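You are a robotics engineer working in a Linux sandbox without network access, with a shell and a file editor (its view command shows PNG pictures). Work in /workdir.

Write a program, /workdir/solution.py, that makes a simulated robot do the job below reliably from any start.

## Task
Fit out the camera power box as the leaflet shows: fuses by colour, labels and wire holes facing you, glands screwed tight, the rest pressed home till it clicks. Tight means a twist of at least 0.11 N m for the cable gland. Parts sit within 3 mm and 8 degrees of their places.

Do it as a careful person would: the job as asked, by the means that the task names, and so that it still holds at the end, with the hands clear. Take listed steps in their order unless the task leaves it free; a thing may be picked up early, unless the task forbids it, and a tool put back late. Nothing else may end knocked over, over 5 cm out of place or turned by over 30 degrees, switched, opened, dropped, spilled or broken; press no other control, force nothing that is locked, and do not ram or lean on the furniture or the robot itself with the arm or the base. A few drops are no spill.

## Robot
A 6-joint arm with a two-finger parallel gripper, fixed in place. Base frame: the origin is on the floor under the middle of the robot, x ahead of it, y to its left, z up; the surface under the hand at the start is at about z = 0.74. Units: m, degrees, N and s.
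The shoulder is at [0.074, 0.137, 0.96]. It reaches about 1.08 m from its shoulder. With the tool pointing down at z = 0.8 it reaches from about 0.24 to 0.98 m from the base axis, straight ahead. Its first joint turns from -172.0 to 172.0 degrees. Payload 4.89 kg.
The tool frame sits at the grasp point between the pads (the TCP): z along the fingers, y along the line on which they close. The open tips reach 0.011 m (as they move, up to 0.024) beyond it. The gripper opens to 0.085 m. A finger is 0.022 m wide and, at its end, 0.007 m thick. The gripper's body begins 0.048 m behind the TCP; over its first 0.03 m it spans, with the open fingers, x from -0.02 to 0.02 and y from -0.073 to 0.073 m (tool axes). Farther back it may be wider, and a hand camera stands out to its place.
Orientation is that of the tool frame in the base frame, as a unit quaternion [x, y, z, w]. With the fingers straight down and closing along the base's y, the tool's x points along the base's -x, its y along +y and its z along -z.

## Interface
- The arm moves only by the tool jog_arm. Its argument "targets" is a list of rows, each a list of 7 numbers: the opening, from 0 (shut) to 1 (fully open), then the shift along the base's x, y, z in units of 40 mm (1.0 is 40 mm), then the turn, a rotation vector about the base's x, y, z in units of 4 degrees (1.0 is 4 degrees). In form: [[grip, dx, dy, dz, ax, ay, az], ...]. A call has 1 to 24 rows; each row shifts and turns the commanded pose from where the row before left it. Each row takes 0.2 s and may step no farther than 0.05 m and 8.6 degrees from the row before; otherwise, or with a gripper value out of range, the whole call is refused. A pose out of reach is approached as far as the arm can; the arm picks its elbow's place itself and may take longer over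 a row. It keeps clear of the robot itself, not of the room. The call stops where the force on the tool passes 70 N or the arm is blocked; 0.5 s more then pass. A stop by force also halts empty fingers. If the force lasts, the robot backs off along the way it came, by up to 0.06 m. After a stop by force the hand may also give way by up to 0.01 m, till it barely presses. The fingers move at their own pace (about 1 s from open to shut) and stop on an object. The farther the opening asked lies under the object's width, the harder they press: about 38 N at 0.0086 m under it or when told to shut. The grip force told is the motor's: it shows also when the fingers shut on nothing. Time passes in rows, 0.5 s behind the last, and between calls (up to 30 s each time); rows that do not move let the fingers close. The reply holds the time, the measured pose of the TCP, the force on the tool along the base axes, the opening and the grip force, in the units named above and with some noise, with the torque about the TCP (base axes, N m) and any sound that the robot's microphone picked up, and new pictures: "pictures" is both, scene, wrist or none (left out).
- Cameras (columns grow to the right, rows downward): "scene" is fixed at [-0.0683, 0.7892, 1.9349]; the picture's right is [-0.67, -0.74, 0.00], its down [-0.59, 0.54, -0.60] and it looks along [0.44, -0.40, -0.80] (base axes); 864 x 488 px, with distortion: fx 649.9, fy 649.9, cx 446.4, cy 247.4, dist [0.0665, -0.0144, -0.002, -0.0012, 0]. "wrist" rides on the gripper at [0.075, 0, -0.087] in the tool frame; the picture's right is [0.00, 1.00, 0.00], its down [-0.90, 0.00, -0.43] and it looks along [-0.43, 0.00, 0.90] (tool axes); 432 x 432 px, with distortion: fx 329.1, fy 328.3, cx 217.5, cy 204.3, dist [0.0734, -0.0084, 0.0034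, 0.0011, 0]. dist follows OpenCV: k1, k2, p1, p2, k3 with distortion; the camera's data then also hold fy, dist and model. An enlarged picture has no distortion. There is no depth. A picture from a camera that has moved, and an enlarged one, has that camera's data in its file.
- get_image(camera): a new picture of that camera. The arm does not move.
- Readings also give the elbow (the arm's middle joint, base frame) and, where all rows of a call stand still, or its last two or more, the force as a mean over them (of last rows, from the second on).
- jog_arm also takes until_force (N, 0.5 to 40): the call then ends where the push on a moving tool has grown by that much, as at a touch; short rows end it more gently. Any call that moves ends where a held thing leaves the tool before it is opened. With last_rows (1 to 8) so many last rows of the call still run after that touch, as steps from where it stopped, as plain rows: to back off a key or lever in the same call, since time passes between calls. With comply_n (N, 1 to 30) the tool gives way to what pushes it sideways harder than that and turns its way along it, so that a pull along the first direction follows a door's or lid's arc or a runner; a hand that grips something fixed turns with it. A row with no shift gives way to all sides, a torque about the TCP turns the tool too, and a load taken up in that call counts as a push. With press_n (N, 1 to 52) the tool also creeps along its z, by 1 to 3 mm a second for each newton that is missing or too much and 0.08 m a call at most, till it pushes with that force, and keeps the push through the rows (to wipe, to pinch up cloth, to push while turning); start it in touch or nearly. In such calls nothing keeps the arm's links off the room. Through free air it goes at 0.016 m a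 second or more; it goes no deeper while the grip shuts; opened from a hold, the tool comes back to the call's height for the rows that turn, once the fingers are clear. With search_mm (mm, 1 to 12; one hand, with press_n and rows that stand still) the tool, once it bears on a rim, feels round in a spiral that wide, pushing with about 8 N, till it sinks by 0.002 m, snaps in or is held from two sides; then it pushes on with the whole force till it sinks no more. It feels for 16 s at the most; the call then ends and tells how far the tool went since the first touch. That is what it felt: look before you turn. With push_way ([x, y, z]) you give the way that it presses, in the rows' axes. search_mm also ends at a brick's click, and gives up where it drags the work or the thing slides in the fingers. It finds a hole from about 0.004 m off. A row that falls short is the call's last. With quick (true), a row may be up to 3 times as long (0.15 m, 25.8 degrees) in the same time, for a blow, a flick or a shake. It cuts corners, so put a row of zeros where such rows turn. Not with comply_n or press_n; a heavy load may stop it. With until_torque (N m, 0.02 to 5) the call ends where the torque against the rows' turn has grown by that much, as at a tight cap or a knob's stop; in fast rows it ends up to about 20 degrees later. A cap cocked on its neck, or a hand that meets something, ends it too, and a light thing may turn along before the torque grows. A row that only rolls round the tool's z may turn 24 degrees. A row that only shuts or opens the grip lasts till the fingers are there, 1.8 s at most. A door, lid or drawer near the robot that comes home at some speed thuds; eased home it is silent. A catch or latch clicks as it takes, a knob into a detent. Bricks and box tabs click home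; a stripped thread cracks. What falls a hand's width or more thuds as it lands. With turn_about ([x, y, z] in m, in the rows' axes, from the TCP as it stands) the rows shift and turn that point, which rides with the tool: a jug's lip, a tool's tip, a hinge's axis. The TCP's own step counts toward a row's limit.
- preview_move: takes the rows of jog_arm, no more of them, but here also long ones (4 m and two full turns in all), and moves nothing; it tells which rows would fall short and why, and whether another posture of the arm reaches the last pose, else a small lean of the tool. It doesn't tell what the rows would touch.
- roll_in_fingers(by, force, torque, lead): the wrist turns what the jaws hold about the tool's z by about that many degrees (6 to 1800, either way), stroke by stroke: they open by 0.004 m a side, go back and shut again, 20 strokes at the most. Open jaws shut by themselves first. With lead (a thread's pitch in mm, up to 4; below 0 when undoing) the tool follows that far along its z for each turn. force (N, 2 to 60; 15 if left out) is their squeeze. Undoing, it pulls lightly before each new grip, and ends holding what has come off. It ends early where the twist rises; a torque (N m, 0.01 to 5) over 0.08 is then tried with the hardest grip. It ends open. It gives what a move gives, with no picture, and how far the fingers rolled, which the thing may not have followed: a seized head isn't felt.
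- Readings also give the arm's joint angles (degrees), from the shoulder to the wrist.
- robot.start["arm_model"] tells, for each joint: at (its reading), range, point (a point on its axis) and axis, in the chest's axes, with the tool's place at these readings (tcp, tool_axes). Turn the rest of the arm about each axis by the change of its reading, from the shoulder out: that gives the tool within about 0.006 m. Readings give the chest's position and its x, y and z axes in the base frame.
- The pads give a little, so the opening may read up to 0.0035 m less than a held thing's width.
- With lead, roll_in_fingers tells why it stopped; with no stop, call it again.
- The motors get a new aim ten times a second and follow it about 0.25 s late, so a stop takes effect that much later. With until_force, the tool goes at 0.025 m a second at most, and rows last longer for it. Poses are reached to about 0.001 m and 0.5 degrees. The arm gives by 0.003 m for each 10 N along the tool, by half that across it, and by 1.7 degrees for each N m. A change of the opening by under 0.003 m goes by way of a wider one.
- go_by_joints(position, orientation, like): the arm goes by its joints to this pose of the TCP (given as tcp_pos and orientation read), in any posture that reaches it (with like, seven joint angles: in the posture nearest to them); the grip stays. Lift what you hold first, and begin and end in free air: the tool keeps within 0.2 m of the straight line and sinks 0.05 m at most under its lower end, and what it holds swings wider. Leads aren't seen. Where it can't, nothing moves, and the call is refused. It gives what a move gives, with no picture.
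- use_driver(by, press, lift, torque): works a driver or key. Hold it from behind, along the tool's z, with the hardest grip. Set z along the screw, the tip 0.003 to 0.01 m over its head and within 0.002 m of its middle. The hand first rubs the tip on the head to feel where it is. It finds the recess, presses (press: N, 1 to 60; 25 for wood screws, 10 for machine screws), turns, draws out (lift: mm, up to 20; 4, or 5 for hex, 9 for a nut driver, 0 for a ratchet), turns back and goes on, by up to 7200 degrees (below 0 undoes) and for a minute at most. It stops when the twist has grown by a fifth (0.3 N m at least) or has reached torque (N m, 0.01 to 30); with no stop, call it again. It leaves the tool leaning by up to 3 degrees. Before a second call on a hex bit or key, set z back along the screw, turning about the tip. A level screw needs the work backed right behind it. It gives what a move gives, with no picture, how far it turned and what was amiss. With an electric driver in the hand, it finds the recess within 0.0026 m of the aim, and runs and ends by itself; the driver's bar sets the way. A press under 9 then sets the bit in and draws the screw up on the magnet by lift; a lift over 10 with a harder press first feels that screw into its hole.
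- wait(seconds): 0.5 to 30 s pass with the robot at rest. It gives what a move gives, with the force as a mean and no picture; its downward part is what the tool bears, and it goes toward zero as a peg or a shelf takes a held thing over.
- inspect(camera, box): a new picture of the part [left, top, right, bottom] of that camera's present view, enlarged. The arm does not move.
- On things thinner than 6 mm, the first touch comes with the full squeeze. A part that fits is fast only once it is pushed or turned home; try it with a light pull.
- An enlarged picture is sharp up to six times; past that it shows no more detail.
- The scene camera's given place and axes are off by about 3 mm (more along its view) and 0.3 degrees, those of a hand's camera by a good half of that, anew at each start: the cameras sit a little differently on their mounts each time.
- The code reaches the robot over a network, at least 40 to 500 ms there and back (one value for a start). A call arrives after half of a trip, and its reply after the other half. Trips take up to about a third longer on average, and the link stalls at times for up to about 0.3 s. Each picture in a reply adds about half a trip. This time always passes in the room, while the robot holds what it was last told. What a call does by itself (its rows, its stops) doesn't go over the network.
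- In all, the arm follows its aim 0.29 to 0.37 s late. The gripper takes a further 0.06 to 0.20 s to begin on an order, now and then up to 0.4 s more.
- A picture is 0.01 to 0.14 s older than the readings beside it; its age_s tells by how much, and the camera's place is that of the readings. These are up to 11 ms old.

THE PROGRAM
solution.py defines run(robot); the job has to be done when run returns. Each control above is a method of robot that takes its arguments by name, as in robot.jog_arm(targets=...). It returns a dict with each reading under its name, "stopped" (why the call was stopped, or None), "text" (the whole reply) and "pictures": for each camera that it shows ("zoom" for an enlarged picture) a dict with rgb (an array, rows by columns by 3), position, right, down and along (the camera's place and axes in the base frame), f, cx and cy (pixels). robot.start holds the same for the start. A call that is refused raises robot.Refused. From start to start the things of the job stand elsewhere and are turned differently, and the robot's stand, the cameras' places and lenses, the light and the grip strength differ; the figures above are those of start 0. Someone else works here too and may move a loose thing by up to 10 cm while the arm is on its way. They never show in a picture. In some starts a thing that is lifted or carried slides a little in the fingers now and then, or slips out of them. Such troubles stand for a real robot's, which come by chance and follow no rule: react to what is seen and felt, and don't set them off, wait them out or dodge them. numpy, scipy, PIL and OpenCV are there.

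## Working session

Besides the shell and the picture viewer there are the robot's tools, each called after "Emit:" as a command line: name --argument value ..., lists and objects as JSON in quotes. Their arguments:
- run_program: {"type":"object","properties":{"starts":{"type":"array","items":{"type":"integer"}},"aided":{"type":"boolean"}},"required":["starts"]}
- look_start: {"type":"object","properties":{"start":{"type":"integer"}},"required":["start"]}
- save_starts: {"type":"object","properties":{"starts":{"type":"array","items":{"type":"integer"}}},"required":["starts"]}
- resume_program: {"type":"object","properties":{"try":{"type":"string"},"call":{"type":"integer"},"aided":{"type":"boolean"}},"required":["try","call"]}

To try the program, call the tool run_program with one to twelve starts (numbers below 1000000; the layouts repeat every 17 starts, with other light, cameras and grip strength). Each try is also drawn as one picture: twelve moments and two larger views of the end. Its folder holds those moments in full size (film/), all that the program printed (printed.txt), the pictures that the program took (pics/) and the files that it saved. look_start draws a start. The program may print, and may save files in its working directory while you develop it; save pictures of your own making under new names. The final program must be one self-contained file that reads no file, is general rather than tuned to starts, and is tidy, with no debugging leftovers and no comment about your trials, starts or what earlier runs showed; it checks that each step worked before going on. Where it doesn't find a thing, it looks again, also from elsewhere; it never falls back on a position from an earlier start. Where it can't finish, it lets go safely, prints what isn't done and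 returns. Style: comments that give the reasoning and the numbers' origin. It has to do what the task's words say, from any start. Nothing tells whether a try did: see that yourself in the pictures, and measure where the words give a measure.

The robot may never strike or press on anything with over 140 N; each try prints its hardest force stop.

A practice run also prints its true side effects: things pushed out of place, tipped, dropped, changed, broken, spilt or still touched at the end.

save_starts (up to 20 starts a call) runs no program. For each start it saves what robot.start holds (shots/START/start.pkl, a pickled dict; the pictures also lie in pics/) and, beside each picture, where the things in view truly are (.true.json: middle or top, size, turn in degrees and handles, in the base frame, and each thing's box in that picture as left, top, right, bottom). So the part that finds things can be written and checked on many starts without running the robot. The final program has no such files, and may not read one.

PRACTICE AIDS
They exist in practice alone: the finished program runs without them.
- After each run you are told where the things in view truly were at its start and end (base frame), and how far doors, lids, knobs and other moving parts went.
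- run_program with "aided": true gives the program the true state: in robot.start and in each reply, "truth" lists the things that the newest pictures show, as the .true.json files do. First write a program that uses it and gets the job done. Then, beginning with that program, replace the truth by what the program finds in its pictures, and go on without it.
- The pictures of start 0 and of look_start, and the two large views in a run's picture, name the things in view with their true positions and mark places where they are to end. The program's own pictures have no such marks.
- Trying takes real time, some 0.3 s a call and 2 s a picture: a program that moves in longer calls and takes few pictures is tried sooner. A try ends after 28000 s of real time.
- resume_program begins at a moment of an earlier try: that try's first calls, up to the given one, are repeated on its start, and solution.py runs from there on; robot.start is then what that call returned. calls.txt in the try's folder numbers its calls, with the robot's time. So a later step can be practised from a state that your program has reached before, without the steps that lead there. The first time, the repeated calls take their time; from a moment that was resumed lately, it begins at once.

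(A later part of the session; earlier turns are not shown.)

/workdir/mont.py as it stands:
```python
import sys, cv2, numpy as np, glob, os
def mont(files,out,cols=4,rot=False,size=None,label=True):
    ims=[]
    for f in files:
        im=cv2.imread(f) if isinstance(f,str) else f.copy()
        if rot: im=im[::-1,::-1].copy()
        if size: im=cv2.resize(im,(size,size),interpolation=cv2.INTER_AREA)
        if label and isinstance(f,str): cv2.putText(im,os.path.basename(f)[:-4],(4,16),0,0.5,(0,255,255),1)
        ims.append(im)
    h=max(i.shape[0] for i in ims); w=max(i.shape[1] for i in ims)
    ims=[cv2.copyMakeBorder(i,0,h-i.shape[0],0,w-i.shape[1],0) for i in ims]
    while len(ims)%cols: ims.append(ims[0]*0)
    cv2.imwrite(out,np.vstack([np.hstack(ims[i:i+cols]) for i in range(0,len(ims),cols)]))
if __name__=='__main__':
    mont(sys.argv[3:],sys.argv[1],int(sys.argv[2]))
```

```bash
cd /workdir; for d in runs/00[4-7]*; do head -1 $d/printed.txt; tail -2 $d/printed.txt | cut -c1-100; done; cut -c1-150 runs/004*/printed.txt
```

```text
Tue Dec 22 13:40:00 2026
  w t 145.1 p [0.4468, 0.4489, 1.1012] e [-3.2 -1.1  1.2] [-0.24  0.18  0.1 ] F [-1.1, 0.0, -0.3] T 
147.74262380599976 Tue Dec 22 13:42:28 2026
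Tue Dec 22 13:40:03 2026
  w t 150.2 p [0.4474, 0.4493, 1.1] e [-2.6 -0.7  0. ] [-0.18  0.32 -0.15] F [0.1, 0.4, 0.2] T [-0.0
153.29221391677856 Tue Dec 22 13:42:37 2026
Tue Dec 22 13:40:01 2026
  w t 120.8 p [0.4472, 0.4485, 1.1] e [-2.8 -1.5  0. ] [-0.07  0.16 -0.36] F [0.2, 0.1, 0.1] T [-0.0
138.9097592830658 Tue Dec 22 13:42:20 2026
Tue Dec 22 13:40:00 2026
  w t 137.7 p [0.4481, 0.4495, 1.1] e [-1.9 -0.5  0. ] [-0.05  0.38  0.06] F [-0.2, 0.5, 0.0] T [-0.
146.75428009033203 Tue Dec 22 13:42:27 2026
Tue Dec 22 13:40:00 2026
 t 2.4 p [0.6045, 0.1892, 0.9092] e [-0.8  1.2 -0. ] [-0.09 -0.27  0.14] F [0.1, -0.6, -0.4] T [-0.04, -0.02, -0.02] w 0.0852 0.0 None ['mean force: [
  w t 3.6 p [0.6045, 0.1891, 0.9093] e [-0.8  1.1  0.1] [-0.09 -0.27  0.14] F [-0.2, 0.1, 0.2] T [-0.01, 0.03, 0.02] w 0.0852 0.1 None ['mean force: [
  w t 4.8 p [0.6045, 0.1891, 0.9093] e [-0.8  1.1  0.1] [-0.09 -0.27  0.14] F [0.4, -0.3, 0.5] T [0.02, -0.01, 0.0] w 0.0852 0.2 None ['mean force: [-
 t 9.6 p [0.4968, 0.1883, 0.9027] e [0.9 0.3 1.2] [-0.13 -0.15  0.1 ] F [0.0, -0.1, -0.9] T [-0.04, 0.01, 0.02] w 0.0852 0.2 None ['mean force: [-0.19
  w t 10.8 p [0.4968, 0.1883, 0.9026] e [0.9 0.3 1.1] [-0.13 -0.04  0.1 ] F [-0.2, -0.5, -0.3] T [-0.01, -0.03, 0.01] w 0.0852 0.0 None ['mean force: 
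  w t 12.0 p [0.4968, 0.1883, 0.9026] e [0.9 0.3 1.1] [-0.13 -0.04  0.1 ] F [-0.2, -0.5, 0.7] T [0.02, -0.02, 0.05] w 0.0852 0.1 None ['mean force: [0
 t 17.9 p [0.5608, 0.1094, 0.9016] e [-0.5 -0.7  0.1] [-0.03 -0.04  0.09] F [0.8, 0.0, 0.4] T [0.0, 0.02, -0.02] w 0.0852 0.0 None ['mean force: [0.35
  w t 19.2 p [0.5607, 0.1094, 0.9016] e [-0.6 -0.7  0.1] [-0.05 -0.2   0.07] F [-0.4, 0.3, 0.4] T [0.0, 0.0, 0.03] w 0.0852 0.0 None ['mean force: [0.
  w t 20.4 p [0.5607, 0.1094, 0.9016] e [-0.6 -0.7  0.1] [-0.05 -0.2   0.07] F [-0.1, -0.4, -0.3] T [0.0, 0.0, 0.03] w 0.0852 0.1 None ['mean force: [
 t 25.9 p [0.5911, 0.1785, 0.872] e [-0.1 -0.2  0.2] [ 0.25  0.03 -0.02] F [-0.2, -0.1, 0.6] T [0.04, 0.02, -0.01] w 0.0852 0.1 None ['mean force: [0.
  w t 27.2 p [0.5911, 0.1784, 0.8721] e [-0.1 -0.3  0.3] [ 0.25  0.03 -0.02] F [0.6, 0.7, 0.1] T [0.0, 0.02, 0.0] w 0.0852 0.2 None ['mean force: [-0.
  w t 28.4 p [0.5911, 0.1784, 0.872] e [-0.1 -0.3  0.2] [ 0.25  0.03 -0.02] F [0.1, -1.0, 0.3] T [0.01, 0.04, -0.01] w 0.0852 0.1 None ['mean force: [
 t 32.2 p [0.571, 0.1789, 0.9823] e [-2.6 -1.   1.1] [0.05 0.07 0.25] F [0.3, -0.3, 0.5] T [0.02, -0.04, -0.02] w 0.0852 0.1 None ['mean force: [-0.34
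  w t 33.4 p [0.571, 0.179, 0.9823] e [-2.6 -0.9  1.1] [0.05 0.07 0.25] F [0.0, 0.0, 0.6] T [0.01, -0.01, 0.01] w 0.0852 0.0 None ['mean force: [0.24,
  w t 34.6 p [0.5711, 0.179, 0.9823] e [-2.5 -0.9  1.1] [0.05 0.07 0.25] F [0.6, -0.6, -0.2] T [-0.01, 0.0, -0.05] w 0.0852 0.0 None ['mean force: [0.
 t 38.8 p [0.5628, 0.1881, 0.8552] e [-2.   0.1  1.5] [0.   0.12 0.  ] F [-0.1, -0.2, -0.5] T [0.03, -0.03, -0.01] w 0.0852 0.0 None ['mean force: [0.
  w t 40.0 p [0.5629, 0.188, 0.8552] e [-1.9  0.   1.5] [0.   0.12 0.  ] F [-0.2, 1.1, -0.6] T [0.02, -0.01, 0.0] w 0.0852 0.1 None ['mean force: [0.4
  w t 41.3 p [0.5629, 0.188, 0.8552] e [-1.9  0.   1.5] [0.   0.12 0.  ] F [0.1, 0.2, 0.7] T [-0.01, -0.02, 0.0] w 0.0852 0.1 None ['mean force: [0.12
 t 45.5 p [0.5607, 0.264, 0.9015] e [-0.6 -1.9  0. ] [-0.13 -0.04  0.06] F [0.4, -0.7, 0.4] T [0.04, 0.0, 0.01] w 0.0852 0.2 None ['mean force: [0.09,
  w t 46.7 p [0.5607, 0.264, 0.9015] e [-0.6 -1.9  0. ] [-0.13 -0.04  0.06] F [-0.4, 0.3, -0.5] T [-0.03, -0.01, 0.03] w 0.0852 0.1 None ['mean force:
  w t 48.0 p [0.5607, 0.264, 0.9015] e [-0.6 -1.9  0. ] [-0.13 -0.04  0.06] F [0.2, 0.2, -0.1] T [-0.01, -0.01, 0.0] w 0.0852 0.1 None ['mean force: [
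 t 53.3 p [0.5984, 0.2079, 0.8998] e [-0.6 -0.2  0.8] [ 0.08 -0.01 -0.23] F [0.2, 0.2, -0.2] T [-0.01, -0.02, 0.0] w 0.0852 0.1 None ['mean force: [0.
  w t 54.5 p [0.5984, 0.2079, 0.8997] e [-0.6 -0.2  0.7] [ 0.08 -0.01 -0.12] F [-0.2, 0.2, -0.7] T [-0.01, 0.03, 0.01] w 0.0852 0.1 None ['mean force:
  w t 55.8 p [0.5984, 0.2079, 0.8998] e [-0.6 -0.2  0.8] [ 0.08 -0.01 -0.12] F [-0.7, 0.2, 0.1] T [0.0, -0.03, 0.01] w 0.0852 0.1 None ['mean force: [
 t 59.9 p [0.5575, 0.2134, 0.8993] e [-1.8 -1.7  0.3] [-0.22  0.07 -0.1 ] F [0.6, -0.7, -0.2] T [0.01, 0.03, 0.01] w 0.0852 0.0 None ['mean force: [-0
  w t 61.2 p [0.5575, 0.2133, 0.8993] e [-1.8 -1.8  0.3] [-0.22  0.07 -0.1 ] F [0.5, 0.5, -0.5] T [0.02, 0.03, 0.04] w 0.0852 0.1 None ['mean force: [
  w t 62.4 p [0.5575, 0.2133, 0.8993] e [-1.8 -1.8  0.3] [-0.22  0.07 -0.1 ] F [0.4, 0.0, -0.3] T [0.0, -0.02, -0.01] w 0.0852 0.1 None ['mean force: 
 t 66.2 p [0.5874, 0.4382, 0.8975] e [-2.9 -1.8 -1.7] [-0.05 -0.04 -0.22] F [0.5, 0.3, 0.3] T [-0.01, 0.02, 0.0] w 0.0852 0.1 None ['mean force: [0.04
  w t 67.4 p [0.5874, 0.4381, 0.8976] e [-2.9 -1.9 -1.6] [-0.08 -0.04 -0.34] F [0.4, 0.3, 0.5] T [0.0, 0.02, -0.03] w 0.0852 0.0 None ['mean force: [-
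  w t 68.7 p [0.5874, 0.4381, 0.8976] e [-2.9 -1.9 -1.6] [-0.08 -0.04 -0.34] F [1.1, 0.2, 0.4] T [-0.01, -0.03, 0.0] w 0.0852 0.1 None ['mean force: [
 t 72.2 p [0.4664, 0.4406, 0.8833] e [-2.5  0.6 -0.7] [-0.11  0.1  -0.02] F [-1.4, 0.2, 0.1] T [0.02, 0.03, 0.03] w 0.0852 0.1 None ['mean force: [0.1
  w t 73.4 p [0.4663, 0.4406, 0.8835] e [-2.6  0.6 -0.5] [-0.11  0.1  -0.02] F [0.2, -1.2, 0.5] T [0.02, -0.02, 0.02] w 0.0852 0.0 None ['mean force: 
  w t 74.6 p [0.4663, 0.4406, 0.8835] e [-2.6  0.6 -0.5] [-0.11  0.1  -0.02] F [0.7, -0.1, 0.4] T [-0.01, 0.03, 0.02] w 0.0852 0.0 None ['mean force: 
 t 79.2 p [0.5452, 0.362, 0.8911] e [-1.1 -0.1 -0.4] [ 0.06  0.05 -0.06] F [-0.1, 0.3, -0.5] T [0.03, -0.02, -0.02] w 0.0852 0.1 None ['mean force: [-
  w t 80.4 p [0.5452, 0.3621, 0.8912] e [-1.1 -0.  -0.3] [ 0.06  0.07 -0.22] F [1.2, -0.6, -0.7] T [0.03, -0.02, -0.01] w 0.0852 0.0 None ['mean force
  w t 81.6 p [0.5452, 0.3621, 0.8912] e [-1.1 -0.  -0.3] [ 0.06  0.07 -0.22] F [0.8, -0.1, 0.5] T [-0.03, -0.02, 0.0] w 0.0852 0.1 None ['mean force: 
 t 86.3 p [0.6089, -0.0943, 0.8971] e [-1.4 -4.3 -2.1] [-0.03  0.09 -0.11] F [-0.2, -0.1, 0.3] T [-0.03, -0.03, 0.0] w 0.0852 0.0 None ['mean force: [
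  w t 87.6 p [0.6089, -0.0942, 0.8973] e [-1.4 -4.2 -1.9] [-0.03  0.09 -0.11] F [0.4, 0.9, 0.3] T [-0.02, 0.05, 0.03] w 0.0852 0.1 None ['mean force: 
  w t 88.8 p [0.6089, -0.0942, 0.8973] e [-1.4 -4.2 -1.9] [-0.03  0.09 -0.11] F [0.1, 0.7, 0.7] T [0.05, -0.02, -0.02] w 0.0852 0.0 None ['mean force:
 t 92.0 p [0.4875, -0.091, 0.8845] e [-1.4 -1.   0.5] [-0.09 -0.03 -0.13] F [0.7, 0.1, 0.4] T [0.03, 0.0, -0.02] w 0.0852 0.1 None ['mean force: [-0.5
  w t 93.2 p [0.4875, -0.091, 0.8844] e [-1.4 -1.   0.4] [-0.09 -0.03 -0.13] F [0.0, -0.2, 0.1] T [0.01, -0.05, -0.01] w 0.0852 0.1 None ['mean force:
  w t 94.5 p [0.4875, -0.091, 0.8844] e [-1.4 -1.   0.4] [-0.09 -0.03 -0.13] F [0.6, 0.5, 0.3] T [-0.06, 0.01, 0.0] w 0.0852 0.1 None ['mean force: [-
 t 98.6 p [0.5627, -0.0122, 0.8923] e [-3.6 -0.1  0.8] [ 0.04 -0.05 -0.18] F [0.0, -0.2, -0.5] T [-0.01, 0.01, 0.01] w 0.0852 0.0 None ['mean force: [
  w t 99.8 p [0.5627, -0.0123, 0.8923] e [-3.6 -0.2  0.8] [ 0.04 -0.05 -0.18] F [-0.1, 0.3, -0.4] T [-0.02, 0.04, -0.02] w 0.0852 0.1 None ['mean forc
  w t 101.1 p [0.5627, -0.0123, 0.8923] e [-3.6 -0.2  0.8] [ 0.04 -0.05 -0.18] F [-0.2, 0.6, -0.4] T [0.0, 0.0, 0.03] w 0.0852 0.2 None ['mean force: 
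 t 104.9 p [0.6572, -0.0309, 0.8499] e [-2.8 -0.9 -0.1] [-0.23  0.23 -0.23] F [-0.9, -0.1, 0.1] T [0.0, 0.03, -0.03] w 0.0852 0.1 None []
 t 106.0 p [0.6572, -0.0309, 0.8499] e [-2.8 -0.9 -0.1] [-0.23  0.23 -0.34] F [0.5, -0.2, 0.0] T [0.01, -0.05, 0.0] w 0.0852 0.2 None ['mean force: [-
 t 108.4 p [0.6572, -0.0309, 0.8499] e [-2.8 -0.9 -0.1] [-0.23  0.23 -0.34] F [0.2, 0.7, 0.4] T [0.0, 0.01, -0.01] w 0.0596 0.0 None ['mean force: [0.
 t 110.6 p [0.6572, -0.0309, 0.8499] e [-2.8 -0.9 -0.1] [-0.23  0.23 -0.34] F [0.6, -0.2, -0.2] T [0.0, 0.01, -0.04] w 0.0423 0.0 None ['mean force: [
 t 112.6 p [0.6572, -0.0309, 0.8499] e [-2.8 -0.9 -0.1] [-0.23  0.23 -0.34] F [0.7, -0.2, -1.0] T [-0.01, -0.01, 0.0] w 0.0306 0.0 None ['mean force: 
 t 114.8 p [0.6572, -0.0309, 0.8499] e [-2.8 -0.9 -0.1] [-0.23  0.23 -0.34] F [0.3, 0.4, 0.3] T [0.04, -0.02, 0.0] w 0.0185 0.0 None ['mean force: [-0
 t 116.8 p [0.6572, -0.0309, 0.8499] e [-2.8 -0.9 -0.1] [-0.23  0.23 -0.34] F [0.3, 0.1, -0.4] T [-0.04, 0.0, 0.01] w 0.0086 0.0 None ['mean force: [-
 t 118.8 p [0.6572, -0.0309, 0.8499] e [-2.8 -0.9 -0.1] [-0.23  0.23 -0.34] F [0.4, -0.8, -0.7] T [0.02, 0.01, 0.03] w 0.0002 30.5 None ['mean force: 
 t 123.4 p [0.4476, 0.447, 1.1012] e [-2.4 -3.   1.2] [-0.21  0.09 -0.18] F [0.3, 0.0, -0.9] T [-0.06, 0.01, -0.03] w 0.0263 0.1 None []
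 t 124.5 p [0.4472, 0.4468, 1.1015] e [-2.8 -3.2  1.5] [-0.17  0.19 -0.03] F [-0.3, -0.4, 0.1] T [0.01, -0.03, 0.03] w 0.0263 0.1 None ['mean force: [
  w t 125.7 p [0.4472, 0.4469, 1.1015] e [-2.8 -3.1  1.5] [-0.17  0.19 -0.03] F [0.5, 0.1, 0.3] T [0.03, 0.01, 0.01] w 0.0263 0.0 None ['mean force: [
  w t 127.0 p [0.4472, 0.4469, 1.1015] e [-2.8 -3.1  1.5] [-0.17  0.19 -0.03] F [0.1, -0.2, 0.7] T [0.0, -0.01, -0.01] w 0.0263 0.1 None ['mean force:
 t 130.6 p [0.4481, 0.4481, 1.1006] e [-1.9 -1.9  0.6] [-0.11 -0.04 -0.33] F [0.2, -0.4, -0.6] T [0.06, 0.0, 0.0] w 0.0263 0.1 None []
  w t 131.8 p [0.4481, 0.4481, 1.1005] e [-1.9 -1.9  0.5] [-0.11 -0.04 -0.44] F [-0.6, -0.1, 0.2] T [0.02, 0.02, -0.01] w 0.0263 0.0 None ['mean force
  w t 133.1 p [0.4481, 0.4481, 1.1005] e [-1.9 -1.9  0.5] [-0.11 -0.04 -0.44] F [0.1, -0.5, 0.1] T [0.0, 0.01, 0.03] w 0.0263 0.3 None ['mean force: [
 t 135.7 p [0.4465, 0.4493, 1.1005] e [-3.5 -0.7  0.5] [ 0.   -0.07 -0.34] F [0.3, 0.4, 0.4] T [0.02, 0.0, -0.02] w 0.0263 0.1 None []
  w t 137.0 p [0.4465, 0.4492, 1.1004] e [-3.5 -0.8  0.4] [ 0.   -0.07 -0.34] F [0.5, 1.0, 0.6] T [-0.02, 0.01, -0.06] w 0.0263 0.0 None ['mean force:
  w t 138.2 p [0.4465, 0.4492, 1.1004] e [-3.5 -0.8  0.4] [ 0.   -0.07 -0.34] F [1.0, 0.2, 0.5] T [-0.01, -0.01, 0.03] w 0.0263 0.1 None ['mean force:
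 t 142.7 p [0.4468, 0.4489, 1.1012] e [-3.2 -1.1  1.2] [-0.19  0.16 -0.04] F [0.5, -0.3, 0.4] T [0.01, -0.01, -0.01] w 0.0263 0.0 None []
  w t 143.9 p [0.4468, 0.4489, 1.1012] e [-3.2 -1.1  1.2] [-0.24  0.18  0.1 ] F [-0.1, -0.5, 0.0] T [0.0, -0.02, 0.02] w 0.0263 0.1 None ['mean force:
  w t 145.1 p [0.4468, 0.4489, 1.1012] e [-3.2 -1.1  1.2] [-0.24  0.18  0.1 ] F [-1.1, 0.0, -0.3] T [-0.01, 0.02, -0.02] w 0.0263 0.0 None ['mean forc
147.74262380599976 Tue Dec 22 13:42:28 2026
Tue Dec 22 13:40:03 2026
 t 3.8 p [0.6549, 0.1874, 0.909] e [-0.4 -0.6 -0.2] [-0.2   0.2   0.16] F [0.2, -0.4, -0.4] T [0.01, -0.02, -0.03] w 0.0852 0.1 None ['mean force: [0.
  w t 5.1 p [0.6548, 0.1876, 0.9091] e [-0.5 -0.4 -0.1] [-0.2   0.2   0.16] F [1.2, -0.2, 0.1] T [0.0, 0.0, 0.02] w 0.0852 0.0 None ['mean force: [0.2
  w t 6.3 p [0.6548, 0.1876, 0.9091] e [-0.5 -0.4 -0.1] [-0.2   0.2   0.16] F [-0.1, -0.7, -0.4] T [-0.01, 0.02, 0.05] w 0.0852 0.0 None ['mean force:
 t 11.3 p [0.5456, 0.1891, 0.9017] e [-0.3  1.1  0.2] [-0.03  0.19  0.23] F [-0.9, 0.3, 1.1] T [0.01, 0.0, -0.01] w 0.0852 0.0 None ['mean force: [-0.
  w t 12.6 p [0.5456, 0.189, 0.9017] e [-0.3  1.   0.2] [-0.03  0.19  0.23] F [0.1, -0.4, 0.4] T [0.02, 0.0, -0.01] w 0.0852 0.0 None ['mean force: [0
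  w t 13.8 p [0.5456, 0.189, 0.9017] e [-0.3  1.   0.2] [-0.03  0.19  0.23] F [0.1, -0.3, -0.1] T [-0.01, 0.0, 0.02] w 0.0852 0.0 None ['mean force: [
 t 20.1 p [0.6108, 0.1104, 0.9014] e [-0.5  0.3 -0.1] [-0.11  0.06  0.03] F [0.2, 0.6, -0.6] T [-0.01, 0.0, 0.01] w 0.0852 0.1 None ['mean force: [0.1
  w t 21.3 p [0.6108, 0.1104, 0.9014] e [-0.5  0.3 -0.1] [-0.11  0.06  0.03] F [0.2, 0.1, -0.2] T [-0.01, 0.0, -0.03] w 0.0852 0.1 None ['mean force: 
  w t 22.6 p [0.6108, 0.1104, 0.9014] e [-0.5  0.3 -0.1] [-0.11  0.06  0.03] F [-0.4, -0.5, 0.0] T [0.0, -0.01, -0.01] w 0.0852 0.1 None ['mean force:
 t 28.4 p [0.6406, 0.1783, 0.8716] e [-0.6 -0.4 -0.2] [-0.23  0.04 -0.02] F [0.3, -0.3, 0.2] T [-0.01, -0.02, 0.02] w 0.0852 0.1 None ['mean force: [0
  w t 29.6 p [0.6406, 0.1783, 0.8717] e [-0.6 -0.4 -0.1] [-0.23  0.04 -0.02] F [-0.2, -0.7, -0.3] T [0.01, -0.05, 0.02] w 0.0852 0.1 None ['mean force
  w t 30.9 p [0.6406, 0.1783, 0.8717] e [-0.6 -0.4 -0.1] [-0.23  0.04 -0.02] F [-1.1, 0.3, 0.8] T [0.0, 0.0, 0.02] w 0.0852 0.1 None ['mean force: [-0
 t 34.8 p [0.6224, 0.1798, 0.9819] e [-1.2 -0.1  0.7] [-0.14 -0.11  0.03] F [-0.3, -0.9, -0.1] T [-0.01, -0.01, 0.01] w 0.0852 0.0 None ['mean force: 
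  w t 36.0 p [0.6224, 0.1798, 0.9819] e [-1.2 -0.1  0.7] [-0.14 -0.11  0.03] F [0.6, -0.6, 1.0] T [0.01, 0.02, -0.01] w 0.0852 0.1 None ['mean force: 
  w t 37.2 p [0.6224, 0.1798, 0.9819] e [-1.2 -0.1  0.7] [-0.14 -0.11  0.03] F [0.3, -0.3, 1.0] T [0.03, 0.03, 0.01] w 0.0852 0.0 None ['mean force: [
 t 41.5 p [0.6145, 0.1876, 0.8544] e [-0.3 -0.4  0.7] [-0.12  0.24 -0.11] F [0.0, -0.3, 0.1] T [-0.01, 0.01, -0.01] w 0.0852 0.1 None ['mean force: [0
  w t 42.8 p [0.6145, 0.1876, 0.8544] e [-0.3 -0.4  0.7] [-0.12  0.24 -0.11] F [0.7, -0.2, 0.3] T [0.01, 0.01, -0.02] w 0.0852 0.1 None ['mean force: 
  w t 44.0 p [0.6145, 0.1876, 0.8544] e [-0.3 -0.4  0.7] [-0.12  0.24 -0.11] F [-0.1, 0.7, 1.2] T [0.01, -0.02, 0.0] w 0.0852 0.1 None ['mean force: [
 t 48.3 p [0.6102, 0.2643, 0.9015] e [-1.1 -1.6  0. ] [ 0.04 -0.05 -0.18] F [-0.5, 0.9, 0.0] T [0.0, -0.01, -0.03] w 0.0852 0.0 None ['mean force: [-0
  w t 49.5 p [0.6102, 0.2643, 0.9015] e [-1.1 -1.6  0. ] [ 0.04 -0.05 -0.18] F [-0.1, -0.3, -0.1] T [0.02, -0.02, 0.01] w 0.0852 0.1 None ['mean force
  w t 50.8 p [0.6102, 0.2642, 0.9015] e [-1.1 -1.7  0. ] [ 0.04 -0.05 -0.18] F [-0.1, 0.1, 0.0] T [0.02, 0.01, -0.02] w 0.0852 0.0 None ['mean force: 
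 t 56.4 p [0.6484, 0.2075, 0.8989] e [-0.6 -0.6 -0.1] [ 0.19  0.03 -0.23] F [1.0, 0.5, 0.2] T [-0.01, 0.01, 0.05] w 0.0852 0.1 None ['mean force: [0.2
  w t 57.7 p [0.6484, 0.2075, 0.8989] e [-0.6 -0.6 -0.1] [ 0.19  0.03 -0.12] F [-0.1, 0.2, -0.7] T [0.0, -0.04, -0.02] w 0.0852 0.1 None ['mean force:
  w t 58.9 p [0.6484, 0.2075, 0.8989] e [-0.6 -0.6 -0.1] [ 0.19  0.03 -0.12] F [-0.3, 0.1, -0.2] T [-0.01, -0.02, -0.01] w 0.0852 0.1 None ['mean forc
 t 63.2 p [0.6085, 0.2146, 0.8992] e [-0.8 -0.5  0.2] [ 0.34 -0.11 -0.1 ] F [-0.4, -0.6, -0.1] T [-0.02, 0.02, 0.01] w 0.0852 0.0 None ['mean force: [
  w t 64.4 p [0.6086, 0.2145, 0.8991] e [-0.7 -0.6  0.1] [ 0.34 -0.11 -0.1 ] F [-0.2, 0.6, -0.3] T [0.05, 0.02, -0.01] w 0.0852 0.0 None ['mean force:
  w t 65.7 p [0.6086, 0.2145, 0.8991] e [-0.7 -0.6  0.1] [ 0.34 -0.11 -0.1 ] F [-0.7, 0.7, 0.0] T [0.0, 0.04, 0.02] w 0.0852 0.1 None ['mean force: [-
 t 69.6 p [0.6391, 0.4396, 0.8993] e [-1.2 -0.4  0.1] [-0.03  0.09 -0.11] F [0.5, 0.3, -0.2] T [0.01, 0.02, 0.01] w 0.0852 0.0 None ['mean force: [-0.
  w t 70.8 p [0.6391, 0.4396, 0.8993] e [-1.2 -0.4  0.1] [-0.05 -0.04 -0.22] F [0.9, -0.6, 0.5] T [0.0, -0.01, -0.01] w 0.0852 0.1 None ['mean force: 
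< truncated lines 112-183 >
...an force: [-
 t 65.0 p [0.4937, 0.3604, 0.8915] e [-2.6 -1.7  0. ] [-0.19  0.14  0.04] F [0.3, -0.1, -0.4] T [-0.02, 0.0, 0.0] w 0.0851 0.1 None ['mean force: [-0.
  w t 66.0 p [0.4937, 0.3604, 0.8916] e [-2.6 -1.7  0.1] [-0.19  0.14  0.04] F [0.6, 0.4, -0.7] T [-0.02, -0.03, -0.03] w 0.0851 0.0 None ['mean force
  w t 67.1 p [0.4937, 0.3604, 0.8916] e [-2.6 -1.7  0.1] [-0.19  0.14  0.04] F [-0.3, -0.2, 0.9] T [0.01, 0.04, -0.02] w 0.0851 0.1 None ['mean force:
 t 71.1 p [0.5577, -0.0924, 0.8988] e [-2.6 -2.4 -0.4] [-0.14  0.2  -0.09] F [0.2, -0.2, 0.1] T [-0.01, 0.02, 0.03] w 0.0851 0.1 None ['mean force: [-
  w t 72.1 p [0.5576, -0.0925, 0.8989] e [-2.7 -2.5 -0.3] [-0.14  0.2  -0.09] F [0.3, 0.2, 0.4] T [0.0, -0.01, 0.02] w 0.0851 0.0 None ['mean force: [
  w t 73.2 p [0.5576, -0.0925, 0.8989] e [-2.7 -2.5 -0.3] [-0.14  0.2  -0.09] F [0.3, 0.9, 0.0] T [-0.01, 0.0, 0.02] w 0.0851 0.1 None ['mean force: [
 t 75.8 p [0.4371, -0.0913, 0.8828] e [-1.8 -1.3 -1.2] [0.23 0.1  0.04] F [-0.4, -0.2, 0.5] T [-0.02, 0.0, 0.01] w 0.0851 0.1 None ['mean force: [-0.3
  w t 76.9 p [0.4371, -0.0914, 0.8827] e [-1.8 -1.4 -1.3] [0.23 0.21 0.04] F [-1.4, 0.3, -0.2] T [-0.01, 0.03, -0.03] w 0.0851 0.0 None ['mean force: 
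  w t 78.0 p [0.4371, -0.0914, 0.8827] e [-1.8 -1.4 -1.3] [0.23 0.21 0.04] F [1.5, -0.2, 0.9] T [-0.01, -0.03, -0.03] w 0.0851 0.1 None ['mean force: 
 t 81.8 p [0.5135, -0.0136, 0.8909] e [-2.8 -1.5 -0.6] [ 0.22 -0.2  -0.16] F [0.6, -0.4, -0.1] T [0.02, -0.01, 0.02] w 0.0851 0.0 None ['mean force: [
  w t 82.8 p [0.5135, -0.0136, 0.891] e [-2.8 -1.5 -0.5] [ 0.21 -0.18  0.  ] F [0.4, 0.2, -0.4] T [0.01, -0.03, 0.01] w 0.0851 0.0 None ['mean force: 
  w t 83.9 p [0.5135, -0.0136, 0.891] e [-2.8 -1.5 -0.5] [ 0.21 -0.18  0.  ] F [-0.6, 0.1, -0.4] T [0.0, -0.02, -0.03] w 0.0851 0.0 None ['mean force:
 t 87.2 p [0.6075, -0.0315, 0.8493] e [-2.5 -1.5 -0.7] [-0.11  0.11 -0.11] F [-0.4, -0.6, -0.5] T [-0.03, 0.02, -0.02] w 0.0851 0.1 None []
 t 88.1 p [0.6073, -0.0314, 0.8493] e [-2.7 -1.4 -0.7] [-0.11  0.11 -0.11] F [0.2, -0.3, 0.2] T [0.0, 0.02, 0.0] w 0.0851 0.0 None ['mean force: [0.1,
 t 89.9 p [0.6073, -0.0314, 0.8493] e [-2.7 -1.4 -0.7] [-0.11  0.11 -0.11] F [0.5, -0.5, 0.1] T [-0.02, -0.03, 0.03] w 0.0593 0.1 None ['mean force: [
 t 91.5 p [0.6073, -0.0314, 0.8493] e [-2.7 -1.4 -0.7] [-0.11  0.11 -0.11] F [-0.3, 0.3, 0.3] T [0.01, 0.01, 0.01] w 0.0422 0.1 None ['mean force: [0.
 t 92.9 p [0.6073, -0.0314, 0.8493] e [-2.7 -1.4 -0.7] [-0.11  0.11 -0.11] F [-0.1, 1.2, 0.7] T [0.0, -0.03, -0.03] w 0.0304 0.2 None ['mean force: [-
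 t 94.4 p [0.6073, -0.0314, 0.8493] e [-2.7 -1.4 -0.7] [-0.11  0.11 -0.11] F [0.8, 0.0, -0.5] T [0.01, -0.01, 0.0] w 0.0184 0.1 None ['mean force: [-0
 t 95.8 p [0.6073, -0.0314, 0.8493] e [-2.7 -1.4 -0.7] [-0.11  0.11 -0.11] F [0.0, -0.1, -0.4] T [0.02, 0.03, 0.01] w 0.0083 0.0 None ['mean force: [0
 t 97.2 p [0.6073, -0.0314, 0.8493] e [-2.7 -1.4 -0.7] [-0.11  0.11 -0.11] F [0.0, -0.2, 0.6] T [0.01, 0.0, 0.03] w 0.0 32.0 None ['mean force: [-0.08
 t 101.2 p [0.446, 0.449, 1.0992] e [-4.  -1.  -0.8] [-0.11  0.04 -0.18] F [0.5, 0.0, -0.7] T [0.0, 0.01, 0.01] w 0.0259 0.1 None []
 t 102.2 p [0.4463, 0.4488, 1.0991] e [-3.7 -1.2 -0.9] [ 0.    0.   -0.18] F [0.1, -0.1, 0.1] T [-0.06, 0.01, 0.03] w 0.0259 0.1 None ['mean force: [-
  w t 103.2 p [0.4463, 0.4488, 1.0991] e [-3.7 -1.2 -0.9] [ 0.    0.   -0.18] F [0.0, -0.1, 0.2] T [-0.02, 0.02, -0.06] w 0.0259 0.1 None ['mean force
  w t 104.3 p [0.4463, 0.4488, 1.0991] e [-3.7 -1.2 -0.9] [ 0.    0.   -0.18] F [-0.8, 0.3, -0.6] T [-0.01, 0.0, 0.01] w 0.0259 0.1 None ['mean force:
 t 107.8 p [0.4463, 0.4487, 1.1002] e [-3.7 -1.3  0.2] [0.11 0.04 0.03] F [0.7, -0.8, 0.2] T [-0.02, -0.02, 0.01] w 0.0259 0.0 None []
  w t 108.9 p [0.4463, 0.4487, 1.1001] e [-3.7 -1.3  0.1] [ 0.11  0.04 -0.08] F [0.2, -0.1, 0.2] T [0.02, 0.01, 0.0] w 0.0259 0.1 None ['mean force: [
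  w t 110.0 p [0.4463, 0.4487, 1.1001] e [-3.7 -1.3  0.1] [ 0.11  0.04 -0.08] F [-1.0, 0.6, 0.4] T [-0.01, 0.01, 0.0] w 0.0259 0.1 None ['mean force: 
 t 112.3 p [0.4467, 0.4489, 1.1] e [-3.3 -1.1  0. ] [ 0.12  0.04 -0.27] F [-0.1, 0.1, -0.5] T [-0.01, -0.01, 0.03] w 0.0259 0.1 None []
  w t 113.4 p [0.4468, 0.4488, 1.0999] e [-3.2 -1.2 -0.1] [ 0.04  0.11 -0.27] F [-0.6, -0.8, -0.3] T [0.0, 0.03, 0.01] w 0.0259 0.1 None ['mean force:
  w t 114.5 p [0.4468, 0.4488, 1.0999] e [-3.2 -1.2 -0.1] [ 0.04  0.11 -0.27] F [-0.5, 0.8, -0.5] T [0.01, 0.04, -0.03] w 0.0259 0.1 None ['mean force
 t 118.7 p [0.4471, 0.4486, 1.1001] e [-2.9 -1.4  0.1] [-0.14  0.14 -0.18] F [0.4, 0.1, 0.2] T [0.02, 0.04, -0.01] w 0.0259 0.1 None []
  w t 119.8 p [0.4472, 0.4485, 1.1] e [-2.8 -1.5  0. ] [-0.07  0.16 -0.36] F [0.2, 0.8, -0.7] T [0.04, 0.03, 0.02] w 0.0259 0.0 None ['mean force: [-0
  w t 120.8 p [0.4472, 0.4485, 1.1] e [-2.8 -1.5  0. ] [-0.07  0.16 -0.36] F [0.2, 0.1, 0.1] T [-0.02, -0.02, 0.05] w 0.0259 0.1 None ['mean force: [-
138.9097592830658 Tue Dec 22 13:42:20 2026
Tue Dec 22 13:40:00 2026
 t 3.7 p [0.6555, 0.1355, 0.9104] e [ 0.2 -2.5  1.2] [-0.03  0.09 -0.11] F [-0.3, 0.7, -0.4] T [0.0, 0.04, 0.0] w 0.0849 0.0 None ['mean force: [0.29,
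  w t 4.9 p [0.6554, 0.1356, 0.9105] e [ 0.1 -2.4  1.3] [-0.03  0.09 -0.11] F [0.0, -0.2, 0.0] T [0.03, 0.02, 0.0] w 0.0849 0.0 None ['mean force: [0.
  w t 6.1 p [0.6554, 0.1356, 0.9105] e [ 0.1 -2.4  1.3] [-0.03  0.09 -0.11] F [0.1, -0.2, 0.4] T [0.01, 0.0, 0.02] w 0.0849 0.1 None ['mean force: [0.
 t 10.4 p [0.546, 0.1382, 0.9015] e [0.1 0.2 0. ] [ 0.24 -0.04 -0.08] F [0.6, -0.6, 0.5] T [-0.01, -0.01, 0.0] w 0.0849 0.1 None ['mean force: [0.0, 0
  w t 11.6 p [0.5461, 0.1382, 0.9015] e [0.2 0.2 0. ] [ 0.24 -0.04 -0.08] F [-0.3, 0.3, 0.4] T [-0.02, -0.01, 0.01] w 0.0849 0.1 None ['mean force: [-
  w t 12.8 p [0.5461, 0.1382, 0.9015] e [0.2 0.2 0. ] [ 0.24 -0.04 -0.08] F [0.3, 0.4, -0.3] T [-0.01, -0.03, -0.01] w 0.0849 0.1 None ['mean force: [
 t 18.2 p [0.6111, 0.0592, 0.9011] e [-0.2 -0.9 -0.4] [-0.2  -0.02  0.02] F [0.4, -0.9, 0.1] T [0.0, 0.0, -0.01] w 0.0849 0.0 None ['mean force: [-0.2
  w t 19.4 p [0.6111, 0.0592, 0.9011] e [-0.2 -0.9 -0.4] [-0.21 -0.18 -0.  ] F [0.2, 0.1, -0.2] T [0.03, 0.01, 0.01] w 0.0849 0.1 None ['mean force: [
  w t 20.5 p [0.6111, 0.0592, 0.9011] e [-0.2 -0.9 -0.4] [-0.21 -0.18 -0.  ] F [0.1, -0.1, 0.4] T [0.01, 0.01, 0.02] w 0.0849 0.1 None ['mean force: [
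 t 25.5 p [0.6414, 0.1282, 0.8719] e [ 0.2 -0.5  0.1] [-0.11  0.01 -0.13] F [-0.8, 0.4, 0.9] T [0.02, -0.02, -0.03] w 0.0849 0.1 None ['mean force: [0
  w t 26.7 p [0.6414, 0.1282, 0.8719] e [ 0.2 -0.5  0.1] [-0.   -0.02 -0.13] F [0.9, 0.4, -1.0] T [-0.01, -0.03, 0.0] w 0.0849 0.0 None ['mean force: 
  w t 27.9 p [0.6414, 0.1282, 0.8719] e [ 0.2 -0.5  0.1] [-0.   -0.02 -0.13] F [-0.3, -0.1, -0.4] T [0.0, 0.03, -0.01] w 0.0849 0.0 None ['mean force:
 t 31.4 p [0.6216, 0.1294, 0.9807] e [-2.  -0.5 -0.5] [-0.08 -0.21 -0.05] F [-0.8, -0.5, 0.5] T [0.0, 0.01, -0.05] w 0.0849 0.2 None ['mean force: [-0
  w t 32.6 p [0.6216, 0.1294, 0.9807] e [-2.  -0.5 -0.5] [-0.08 -0.21 -0.05] F [0.8, 0.7, 0.6] T [-0.01, 0.0, -0.02] w 0.0849 0.0 None ['mean force: [
  w t 33.8 p [0.6216, 0.1294, 0.9807] e [-2.  -0.5 -0.5] [-0.08 -0.21 -0.05] F [-0.9, -0.3, -0.5] T [-0.02, -0.04, 0.02] w 0.0849 0.1 None ['mean forc
 t 37.7 p [0.614, 0.1372, 0.8541] e [-0.8 -0.8  0.4] [ 0.11 -0.11 -0.12] F [0.0, 0.7, -0.7] T [0.0, -0.04, -0.01] w 0.0849 0.0 None ['mean force: [0.0
  w t 38.9 p [0.614, 0.1372, 0.8541] e [-0.8 -0.8  0.4] [ 0.11 -0.11 -0.12] F [0.3, 0.2, 0.4] T [-0.02, 0.0, 0.0] w 0.0849 0.1 None ['mean force: [0.0
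  w t 40.1 p [0.614, 0.1372, 0.8541] e [-0.8 -0.8  0.4] [ 0.11 -0.11 -0.12] F [0.1, 0.4, -0.5] T [0.0, -0.01, 0.01] w 0.0849 0.1 None ['mean force: [-
 t 44.0 p [0.6097, 0.215, 0.9009] e [-1.6 -0.9 -0.6] [-0.06  0.03 -0.1 ] F [-0.1, -0.1, -0.9] T [0.0, -0.01, -0.02] w 0.0849 0.1 None ['mean force: [0
  w t 45.2 p [0.6098, 0.215, 0.9009] e [-1.5 -0.9 -0.6] [-0.05  0.04 -0.03] F [-0.5, 0.0, 0.2] T [-0.04, 0.01, -0.01] w 0.0849 0.1 None ['mean force: 
  w t 46.4 p [0.6098, 0.215, 0.9009] e [-1.5 -0.9 -0.6] [-0.05  0.04 -0.03] F [0.8, 0.5, 1.0] T [-0.06, -0.04, -0.03] w 0.0849 0.0 None ['mean force: 
 t 51.2 p [0.6473, 0.1575, 0.8991] e [-1.7 -0.6  0.1] [ 0.34 -0.04 -0.12] F [-0.2, -0.4, -0.4] T [-0.01, 0.01, -0.03] w 0.0849 0.0 None ['mean force: 
  w t 52.4 p [0.6472, 0.1575, 0.8991] e [-1.8 -0.6  0.1] [ 0.19  0.03 -0.12] F [-0.8, -1.1, 0.2] T [0.02, -0.01, -0.01] w 0.0849 0.0 None ['mean force
  w t 53.5 p [0.6472, 0.1575, 0.8991] e [-1.8 -0.6  0.1] [ 0.19  0.03 -0.12] F [0.0, -0.2, 0.6] T [0.04, 0.0, 0.02] w 0.0849 0.0 None ['mean force: [0
 t 57.5 p [0.6082, 0.1637, 0.8995] e [-1.1 -1.4  0.5] [ 0.29  0.04 -0.1 ] F [1.1, -0.5, 0.4] T [0.02, 0.01, -0.01] w 0.0849 0.0 None ['mean force: [0.
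  w t 58.7 p [0.6082, 0.1637, 0.8995] e [-1.1 -1.4  0.5] [ 0.29  0.04 -0.1 ] F [0.7, -0.5, -0.1] T [0.01, 0.0, 0.01] w 0.0849 0.1 None ['mean force: [
  w t 59.8 p [0.6082, 0.1637, 0.8995] e [-1.1 -1.4  0.5] [ 0.29  0.04 -0.1 ] F [0.5, 0.6, 0.3] T [0.01, 0.02, 0.0] w 0.0849 0.0 None ['mean force: [-0
 t 63.4 p [0.6378, 0.3892, 0.8988] e [-2.5 -0.8 -0.4] [-0.2   0.2   0.16] F [-0.1, -0.7, -0.2] T [0.01, 0.01, 0.01] w 0.0849 0.0 None ['mean force: [0
  w t 64.6 p [0.6379, 0.3891, 0.8988] e [-2.4 -0.9 -0.4] [-0.22  0.2   0.05] F [0.4, 0.5, -0.2] T [0.02, 0.01, 0.01] w 0.0849 0.0 None ['mean force: [
  w t 65.8 p [0.6379, 0.3891, 0.8988] e [-2.4 -0.9 -0.4] [-0.22  0.2   0.05] F [-0.1, 0.1, 0.2] T [0.03, -0.01, 0.02] w 0.0849 0.1 None ['mean force: 
 t 69.0 p [0.5177, 0.3887, 0.8837] e [-1.2 -1.3 -0.3] [0.11 0.1  0.02] F [0.3, 0.6, 0.2] T [0.02, 0.02, 0.02] w 0.0849 0.0 None ['mean force: [-0.2, -
  w t 70.2 p [0.5177, 0.3887, 0.8836] e [-1.2 -1.3 -0.4] [0.11 0.21 0.02] F [0.1, 0.6, -0.5] T [0.02, 0.0, -0.02] w 0.0849 0.1 None ['mean force: [-0.
  w t 71.4 p [0.5177, 0.3887, 0.8836] e [-1.2 -1.3 -0.4] [0.11 0.21 0.02] F [0.1, 0.3, 0.7] T [-0.01, -0.03, 0.03] w 0.0849 0.0 None ['mean force: [-0
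 t 75.6 p [0.5951, 0.3101, 0.8919] e [-1.2 -2.   0.4] [-0.03 -0.   -0.23] F [0.1, 0.1, -0.9] T [0.01, 0.02, 0.04] w 0.0849 0.1 None ['mean force: [0.1
  w t 76.8 p [0.5951, 0.3102, 0.892] e [-1.2 -1.9  0.5] [ 0.04 -0.08 -0.31] F [0.6, -0.3, -0.2] T [-0.01, 0.05, -0.02] w 0.0849 0.0 None ['mean force:
  w t 78.0 p [0.5951, 0.3102, 0.892] e [-1.2 -1.9  0.5] [ 0.04 -0.08 -0.31] F [-0.7, 0.9, 0.2] T [0.0, -0.02, -0.01] w 0.0849 0.2 None ['mean force: [
 t 82.5 p [0.6591, -0.1415, 0.8989] e [-1.2 -1.5 -0.3] [-0.03  0.2  -0.11] F [0.0, -0.3, 0.4] T [0.02, 0.01, 0.0] w 0.0849 0.1 None ['mean force: [-0.
  w t 83.7 p [0.6592, -0.1413, 0.899] e [-1.1 -1.3 -0.2] [-0.03  0.2  -0.11] F [-0.9, 0.1, -0.2] T [0.01, 0.04, 0.02] w 0.0849 0.0 None ['mean force: 
  w t 84.8 p [0.6592, -0.1413, 0.899] e [-1.1 -1.3 -0.2] [-0.03  0.2  -0.11] F [0.1, -0.5, -0.9] T [-0.03, 0.01, 0.04] w 0.0849 0.1 None ['mean force:
 t 87.8 p [0.5372, -0.1414, 0.8841] e [-1.7 -1.4  0.1] [-0.11  0.21 -0.02] F [-0.1, -0.2, -0.4] T [0.01, 0.02, -0.05] w 0.0849 0.1 None ['mean force: 
  w t 89.0 p [0.5372, -0.1413, 0.884] e [-1.7 -1.3 -0. ] [-0.11  0.21 -0.02] F [0.0, -0.4, -0.7] T [0.0, -0.02, 0.0] w 0.0849 0.0 None ['mean force: [
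  w t 90.2 p [0.5372, -0.1414, 0.8841] e [-1.7 -1.4  0.1] [-0.11  0.21 -0.02] F [0.0, -0.6, -0.5] T [-0.01, -0.01, -0.02] w 0.0849 0.1 None ['mean for
 t 94.2 p [0.6143, -0.0631, 0.8919] e [-2.  -1.   0.4] [0.09 0.23 0.04] F [0.5, 0.9, 0.0] T [-0.01, 0.01, 0.01] w 0.0849 0.0 None ['mean force: [-0.04
  w t 95.4 p [0.6143, -0.0632, 0.8919] e [-2.  -1.1  0.4] [0.09 0.23 0.04] F [-0.2, -0.6, -0.5] T [-0.05, 0.0, -0.03] w 0.0849 0.0 None ['mean force: 
  w t 96.5 p [0.6143, -0.0632, 0.8919] e [-2.  -1.1  0.4] [0.09 0.23 0.04] F [0.6, 0.0, -0.6] T [0.03, 0.03, -0.01] w 0.0849 0.0 None ['mean force: [0
 t 100.1 p [0.7086, -0.0818, 0.8512] e [-1.4 -1.8  1.2] [0.23 0.23 0.  ] F [-0.1, -0.1, -0.6] T [0.01, 0.02, 0.05] w 0.0849 0.0 None []
 t 101.0 p [0.7084, -0.0818, 0.8512] e [-1.6 -1.8  1.2] [ 0.23  0.11 -0.11] F [0.2, -0.1, 0.0] T [-0.02, 0.03, -0.02] w 0.0849 0.0 None ['mean force: 
 t 103.0 p [0.7084, -0.0818, 0.8512] e [-1.6 -1.8  1.2] [ 0.23  0.11 -0.11] F [-0.1, 0.0, -0.6] T [0.02, 0.0, 0.03] w 0.0591 0.0 None ['mean force: [0
 t 104.9 p [0.7084, -0.0818, 0.8512] e [-1.6 -1.8  1.2] [ 0.23  0.11 -0.11] F [-0.8, -0.2, 0.8] T [-0.02, 0.04, -0.01] w 0.0425 0.0 None ['mean force:
 t 106.6 p [0.7084, -0.0818, 0.8512] e [-1.6 -1.8  1.2] [ 0.23  0.11 -0.11] F [-0.1, 0.7, 0.5] T [-0.01, -0.01, 0.02] w 0.03 0.0 None ['mean force: [0
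 t 108.4 p [0.7084, -0.0818, 0.8512] e [-1.6 -1.8  1.2] [ 0.23  0.11 -0.11] F [0.3, 0.6, -0.1] T [-0.05, 0.02, 0.03] w 0.0191 0.1 None ['mean force: [
 t 110.3 p [0.7084, -0.0818, 0.8512] e [-1.6 -1.8  1.2] [ 0.23  0.11 -0.11] F [-0.6, 0.8, -0.8] T [0.02, 0.03, -0.05] w 0.0085 0.1 None ['mean force: 
 t 112.1 p [0.7084, -0.0818, 0.8512] e [-1.6 -1.8  1.2] [ 0.23  0.11 -0.11] F [0.2, 0.2, -0.3] T [-0.02, -0.05, 0.03] w 0.0001 16.4 None ['mean force:
 t 117.0 p [0.4456, 0.449, 1.1002] e [-4.4 -1.   0.2] [ 0.03  0.36 -0.28] F [-0.4, 0.0, -0.5] T [0.02, 0.0, 0.02] w 0.026 0.1 None []
 t 118.0 p [0.4456, 0.449, 1.1002] e [-4.4 -1.   0.2] [ 0.03  0.36 -0.18] F [-0.6, 0.3, -0.6] T [-0.02, 0.0, -0.01] w 0.026 0.1 None ['mean force: [-0
  w t 119.1 p [0.4456, 0.449, 1.1002] e [-4.4 -1.   0.2] [ 0.03  0.36 -0.18] F [-0.3, -0.1, 1.0] T [0.05, -0.03, -0.02] w 0.026 0.0 None ['mean force:
  w t 120.3 p [0.4456, 0.449, 1.1002] e [-4.4 -1.   0.2] [ 0.03  0.36 -0.18] F [-0.6, -0.3, -0.8] T [0.0, 0.0, 0.01] w 0.026 0.0 None ['mean force: [0
 t 123.8 p [0.4475, 0.4493, 1.0999] e [-2.5 -0.7 -0.1] [-0.24  0.27 -0.44] F [0.4, -0.1, 0.8] T [-0.01, 0.02, -0.01] w 0.026 0.1 None []
  w t 125.0 p [0.4475, 0.4493, 1.0999] e [-2.5 -0.7 -0.1] [-0.24  0.27 -0.48] F [-0.2, 0.5, -0.5] T [0.03, 0.01, 0.04] w 0.026 0.0 None ['mean force: 
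  w t 126.1 p [0.4475, 0.4493, 1.0999] e [-2.5 -0.7 -0.1] [-0.24  0.27 -0.48] F [-0.1, -0.5, 0.0] T [-0.02, -0.01, 0.04] w 0.026 0.1 None ['mean force
 t 128.6 p [0.4479, 0.4497, 1.0992] e [-2.1 -0.3 -0.8] [ 0.04  0.23 -0.36] F [-0.3, 1.1, -0.5] T [-0.01, -0.02, 0.01] w 0.026 0.1 None []
  w t 129.8 p [0.4479, 0.4496, 1.0992] e [-2.1 -0.4 -0.8] [ 0.04  0.23 -0.36] F [0.7, -1.1, -0.4] T [0.01, 0.0, -0.03] w 0.026 0.1 None ['mean force: 
  w t 131.0 p [0.4479, 0.4496, 1.0992] e [-2.1 -0.4 -0.8] [ 0.04  0.23 -0.36] F [0.2, -0.6, -0.4] T [0.01, 0.01, -0.02] w 0.026 0.1 None ['mean force:
 t 135.3 p [0.4482, 0.4496, 1.1002] e [-1.8 -0.4  0.2] [ 0.    0.35 -0.08] F [-0.2, -0.8, 0.0] T [0.0, -0.08, 0.01] w 0.026 0.0 None []
  w t 136.4 p [0.4481, 0.4495, 1.1] e [-1.9 -0.5  0. ] [-0.05  0.38  0.06] F [1.0, 0.5, -0.2] T [-0.01, 0.0, 0.0] w 0.026 0.1 None ['mean force: [0.03
  w t 137.7 p [0.4481, 0.4495, 1.1] e [-1.9 -0.5  0. ] [-0.05  0.38  0.06] F [-0.2, 0.5, 0.0] T [-0.01, -0.01, -0.02] w 0.026 0.0 None ['mean force: [
146.75428009033203 Tue Dec 22 13:42:27 2026
```

```bash
cd /workdir; python3 -c "
from mont import *
p='runs/004_start0/'
mont([p+n+'.png' for n in 'pcb0 a0 a1 a2 b0 b1 c0 c1 g0 g1 y0 y1'.split()],'v/a.png',4,False)
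p='runs/004_start1/'
mont([p+n+'.png' for n in 'hand0 hand1 hand2 hand3'.split()],'v/c.png',2,False)
p='runs/004_start0/'
mont([p+n+'.png' for n in 'fing100 fing035 fing000 fingz035 fingz022 fingz000 h0 h1 H0 G0 Hfull0 Gfull0'.split()],'v/b.png',4,False)"
```

```text
(no output)
```

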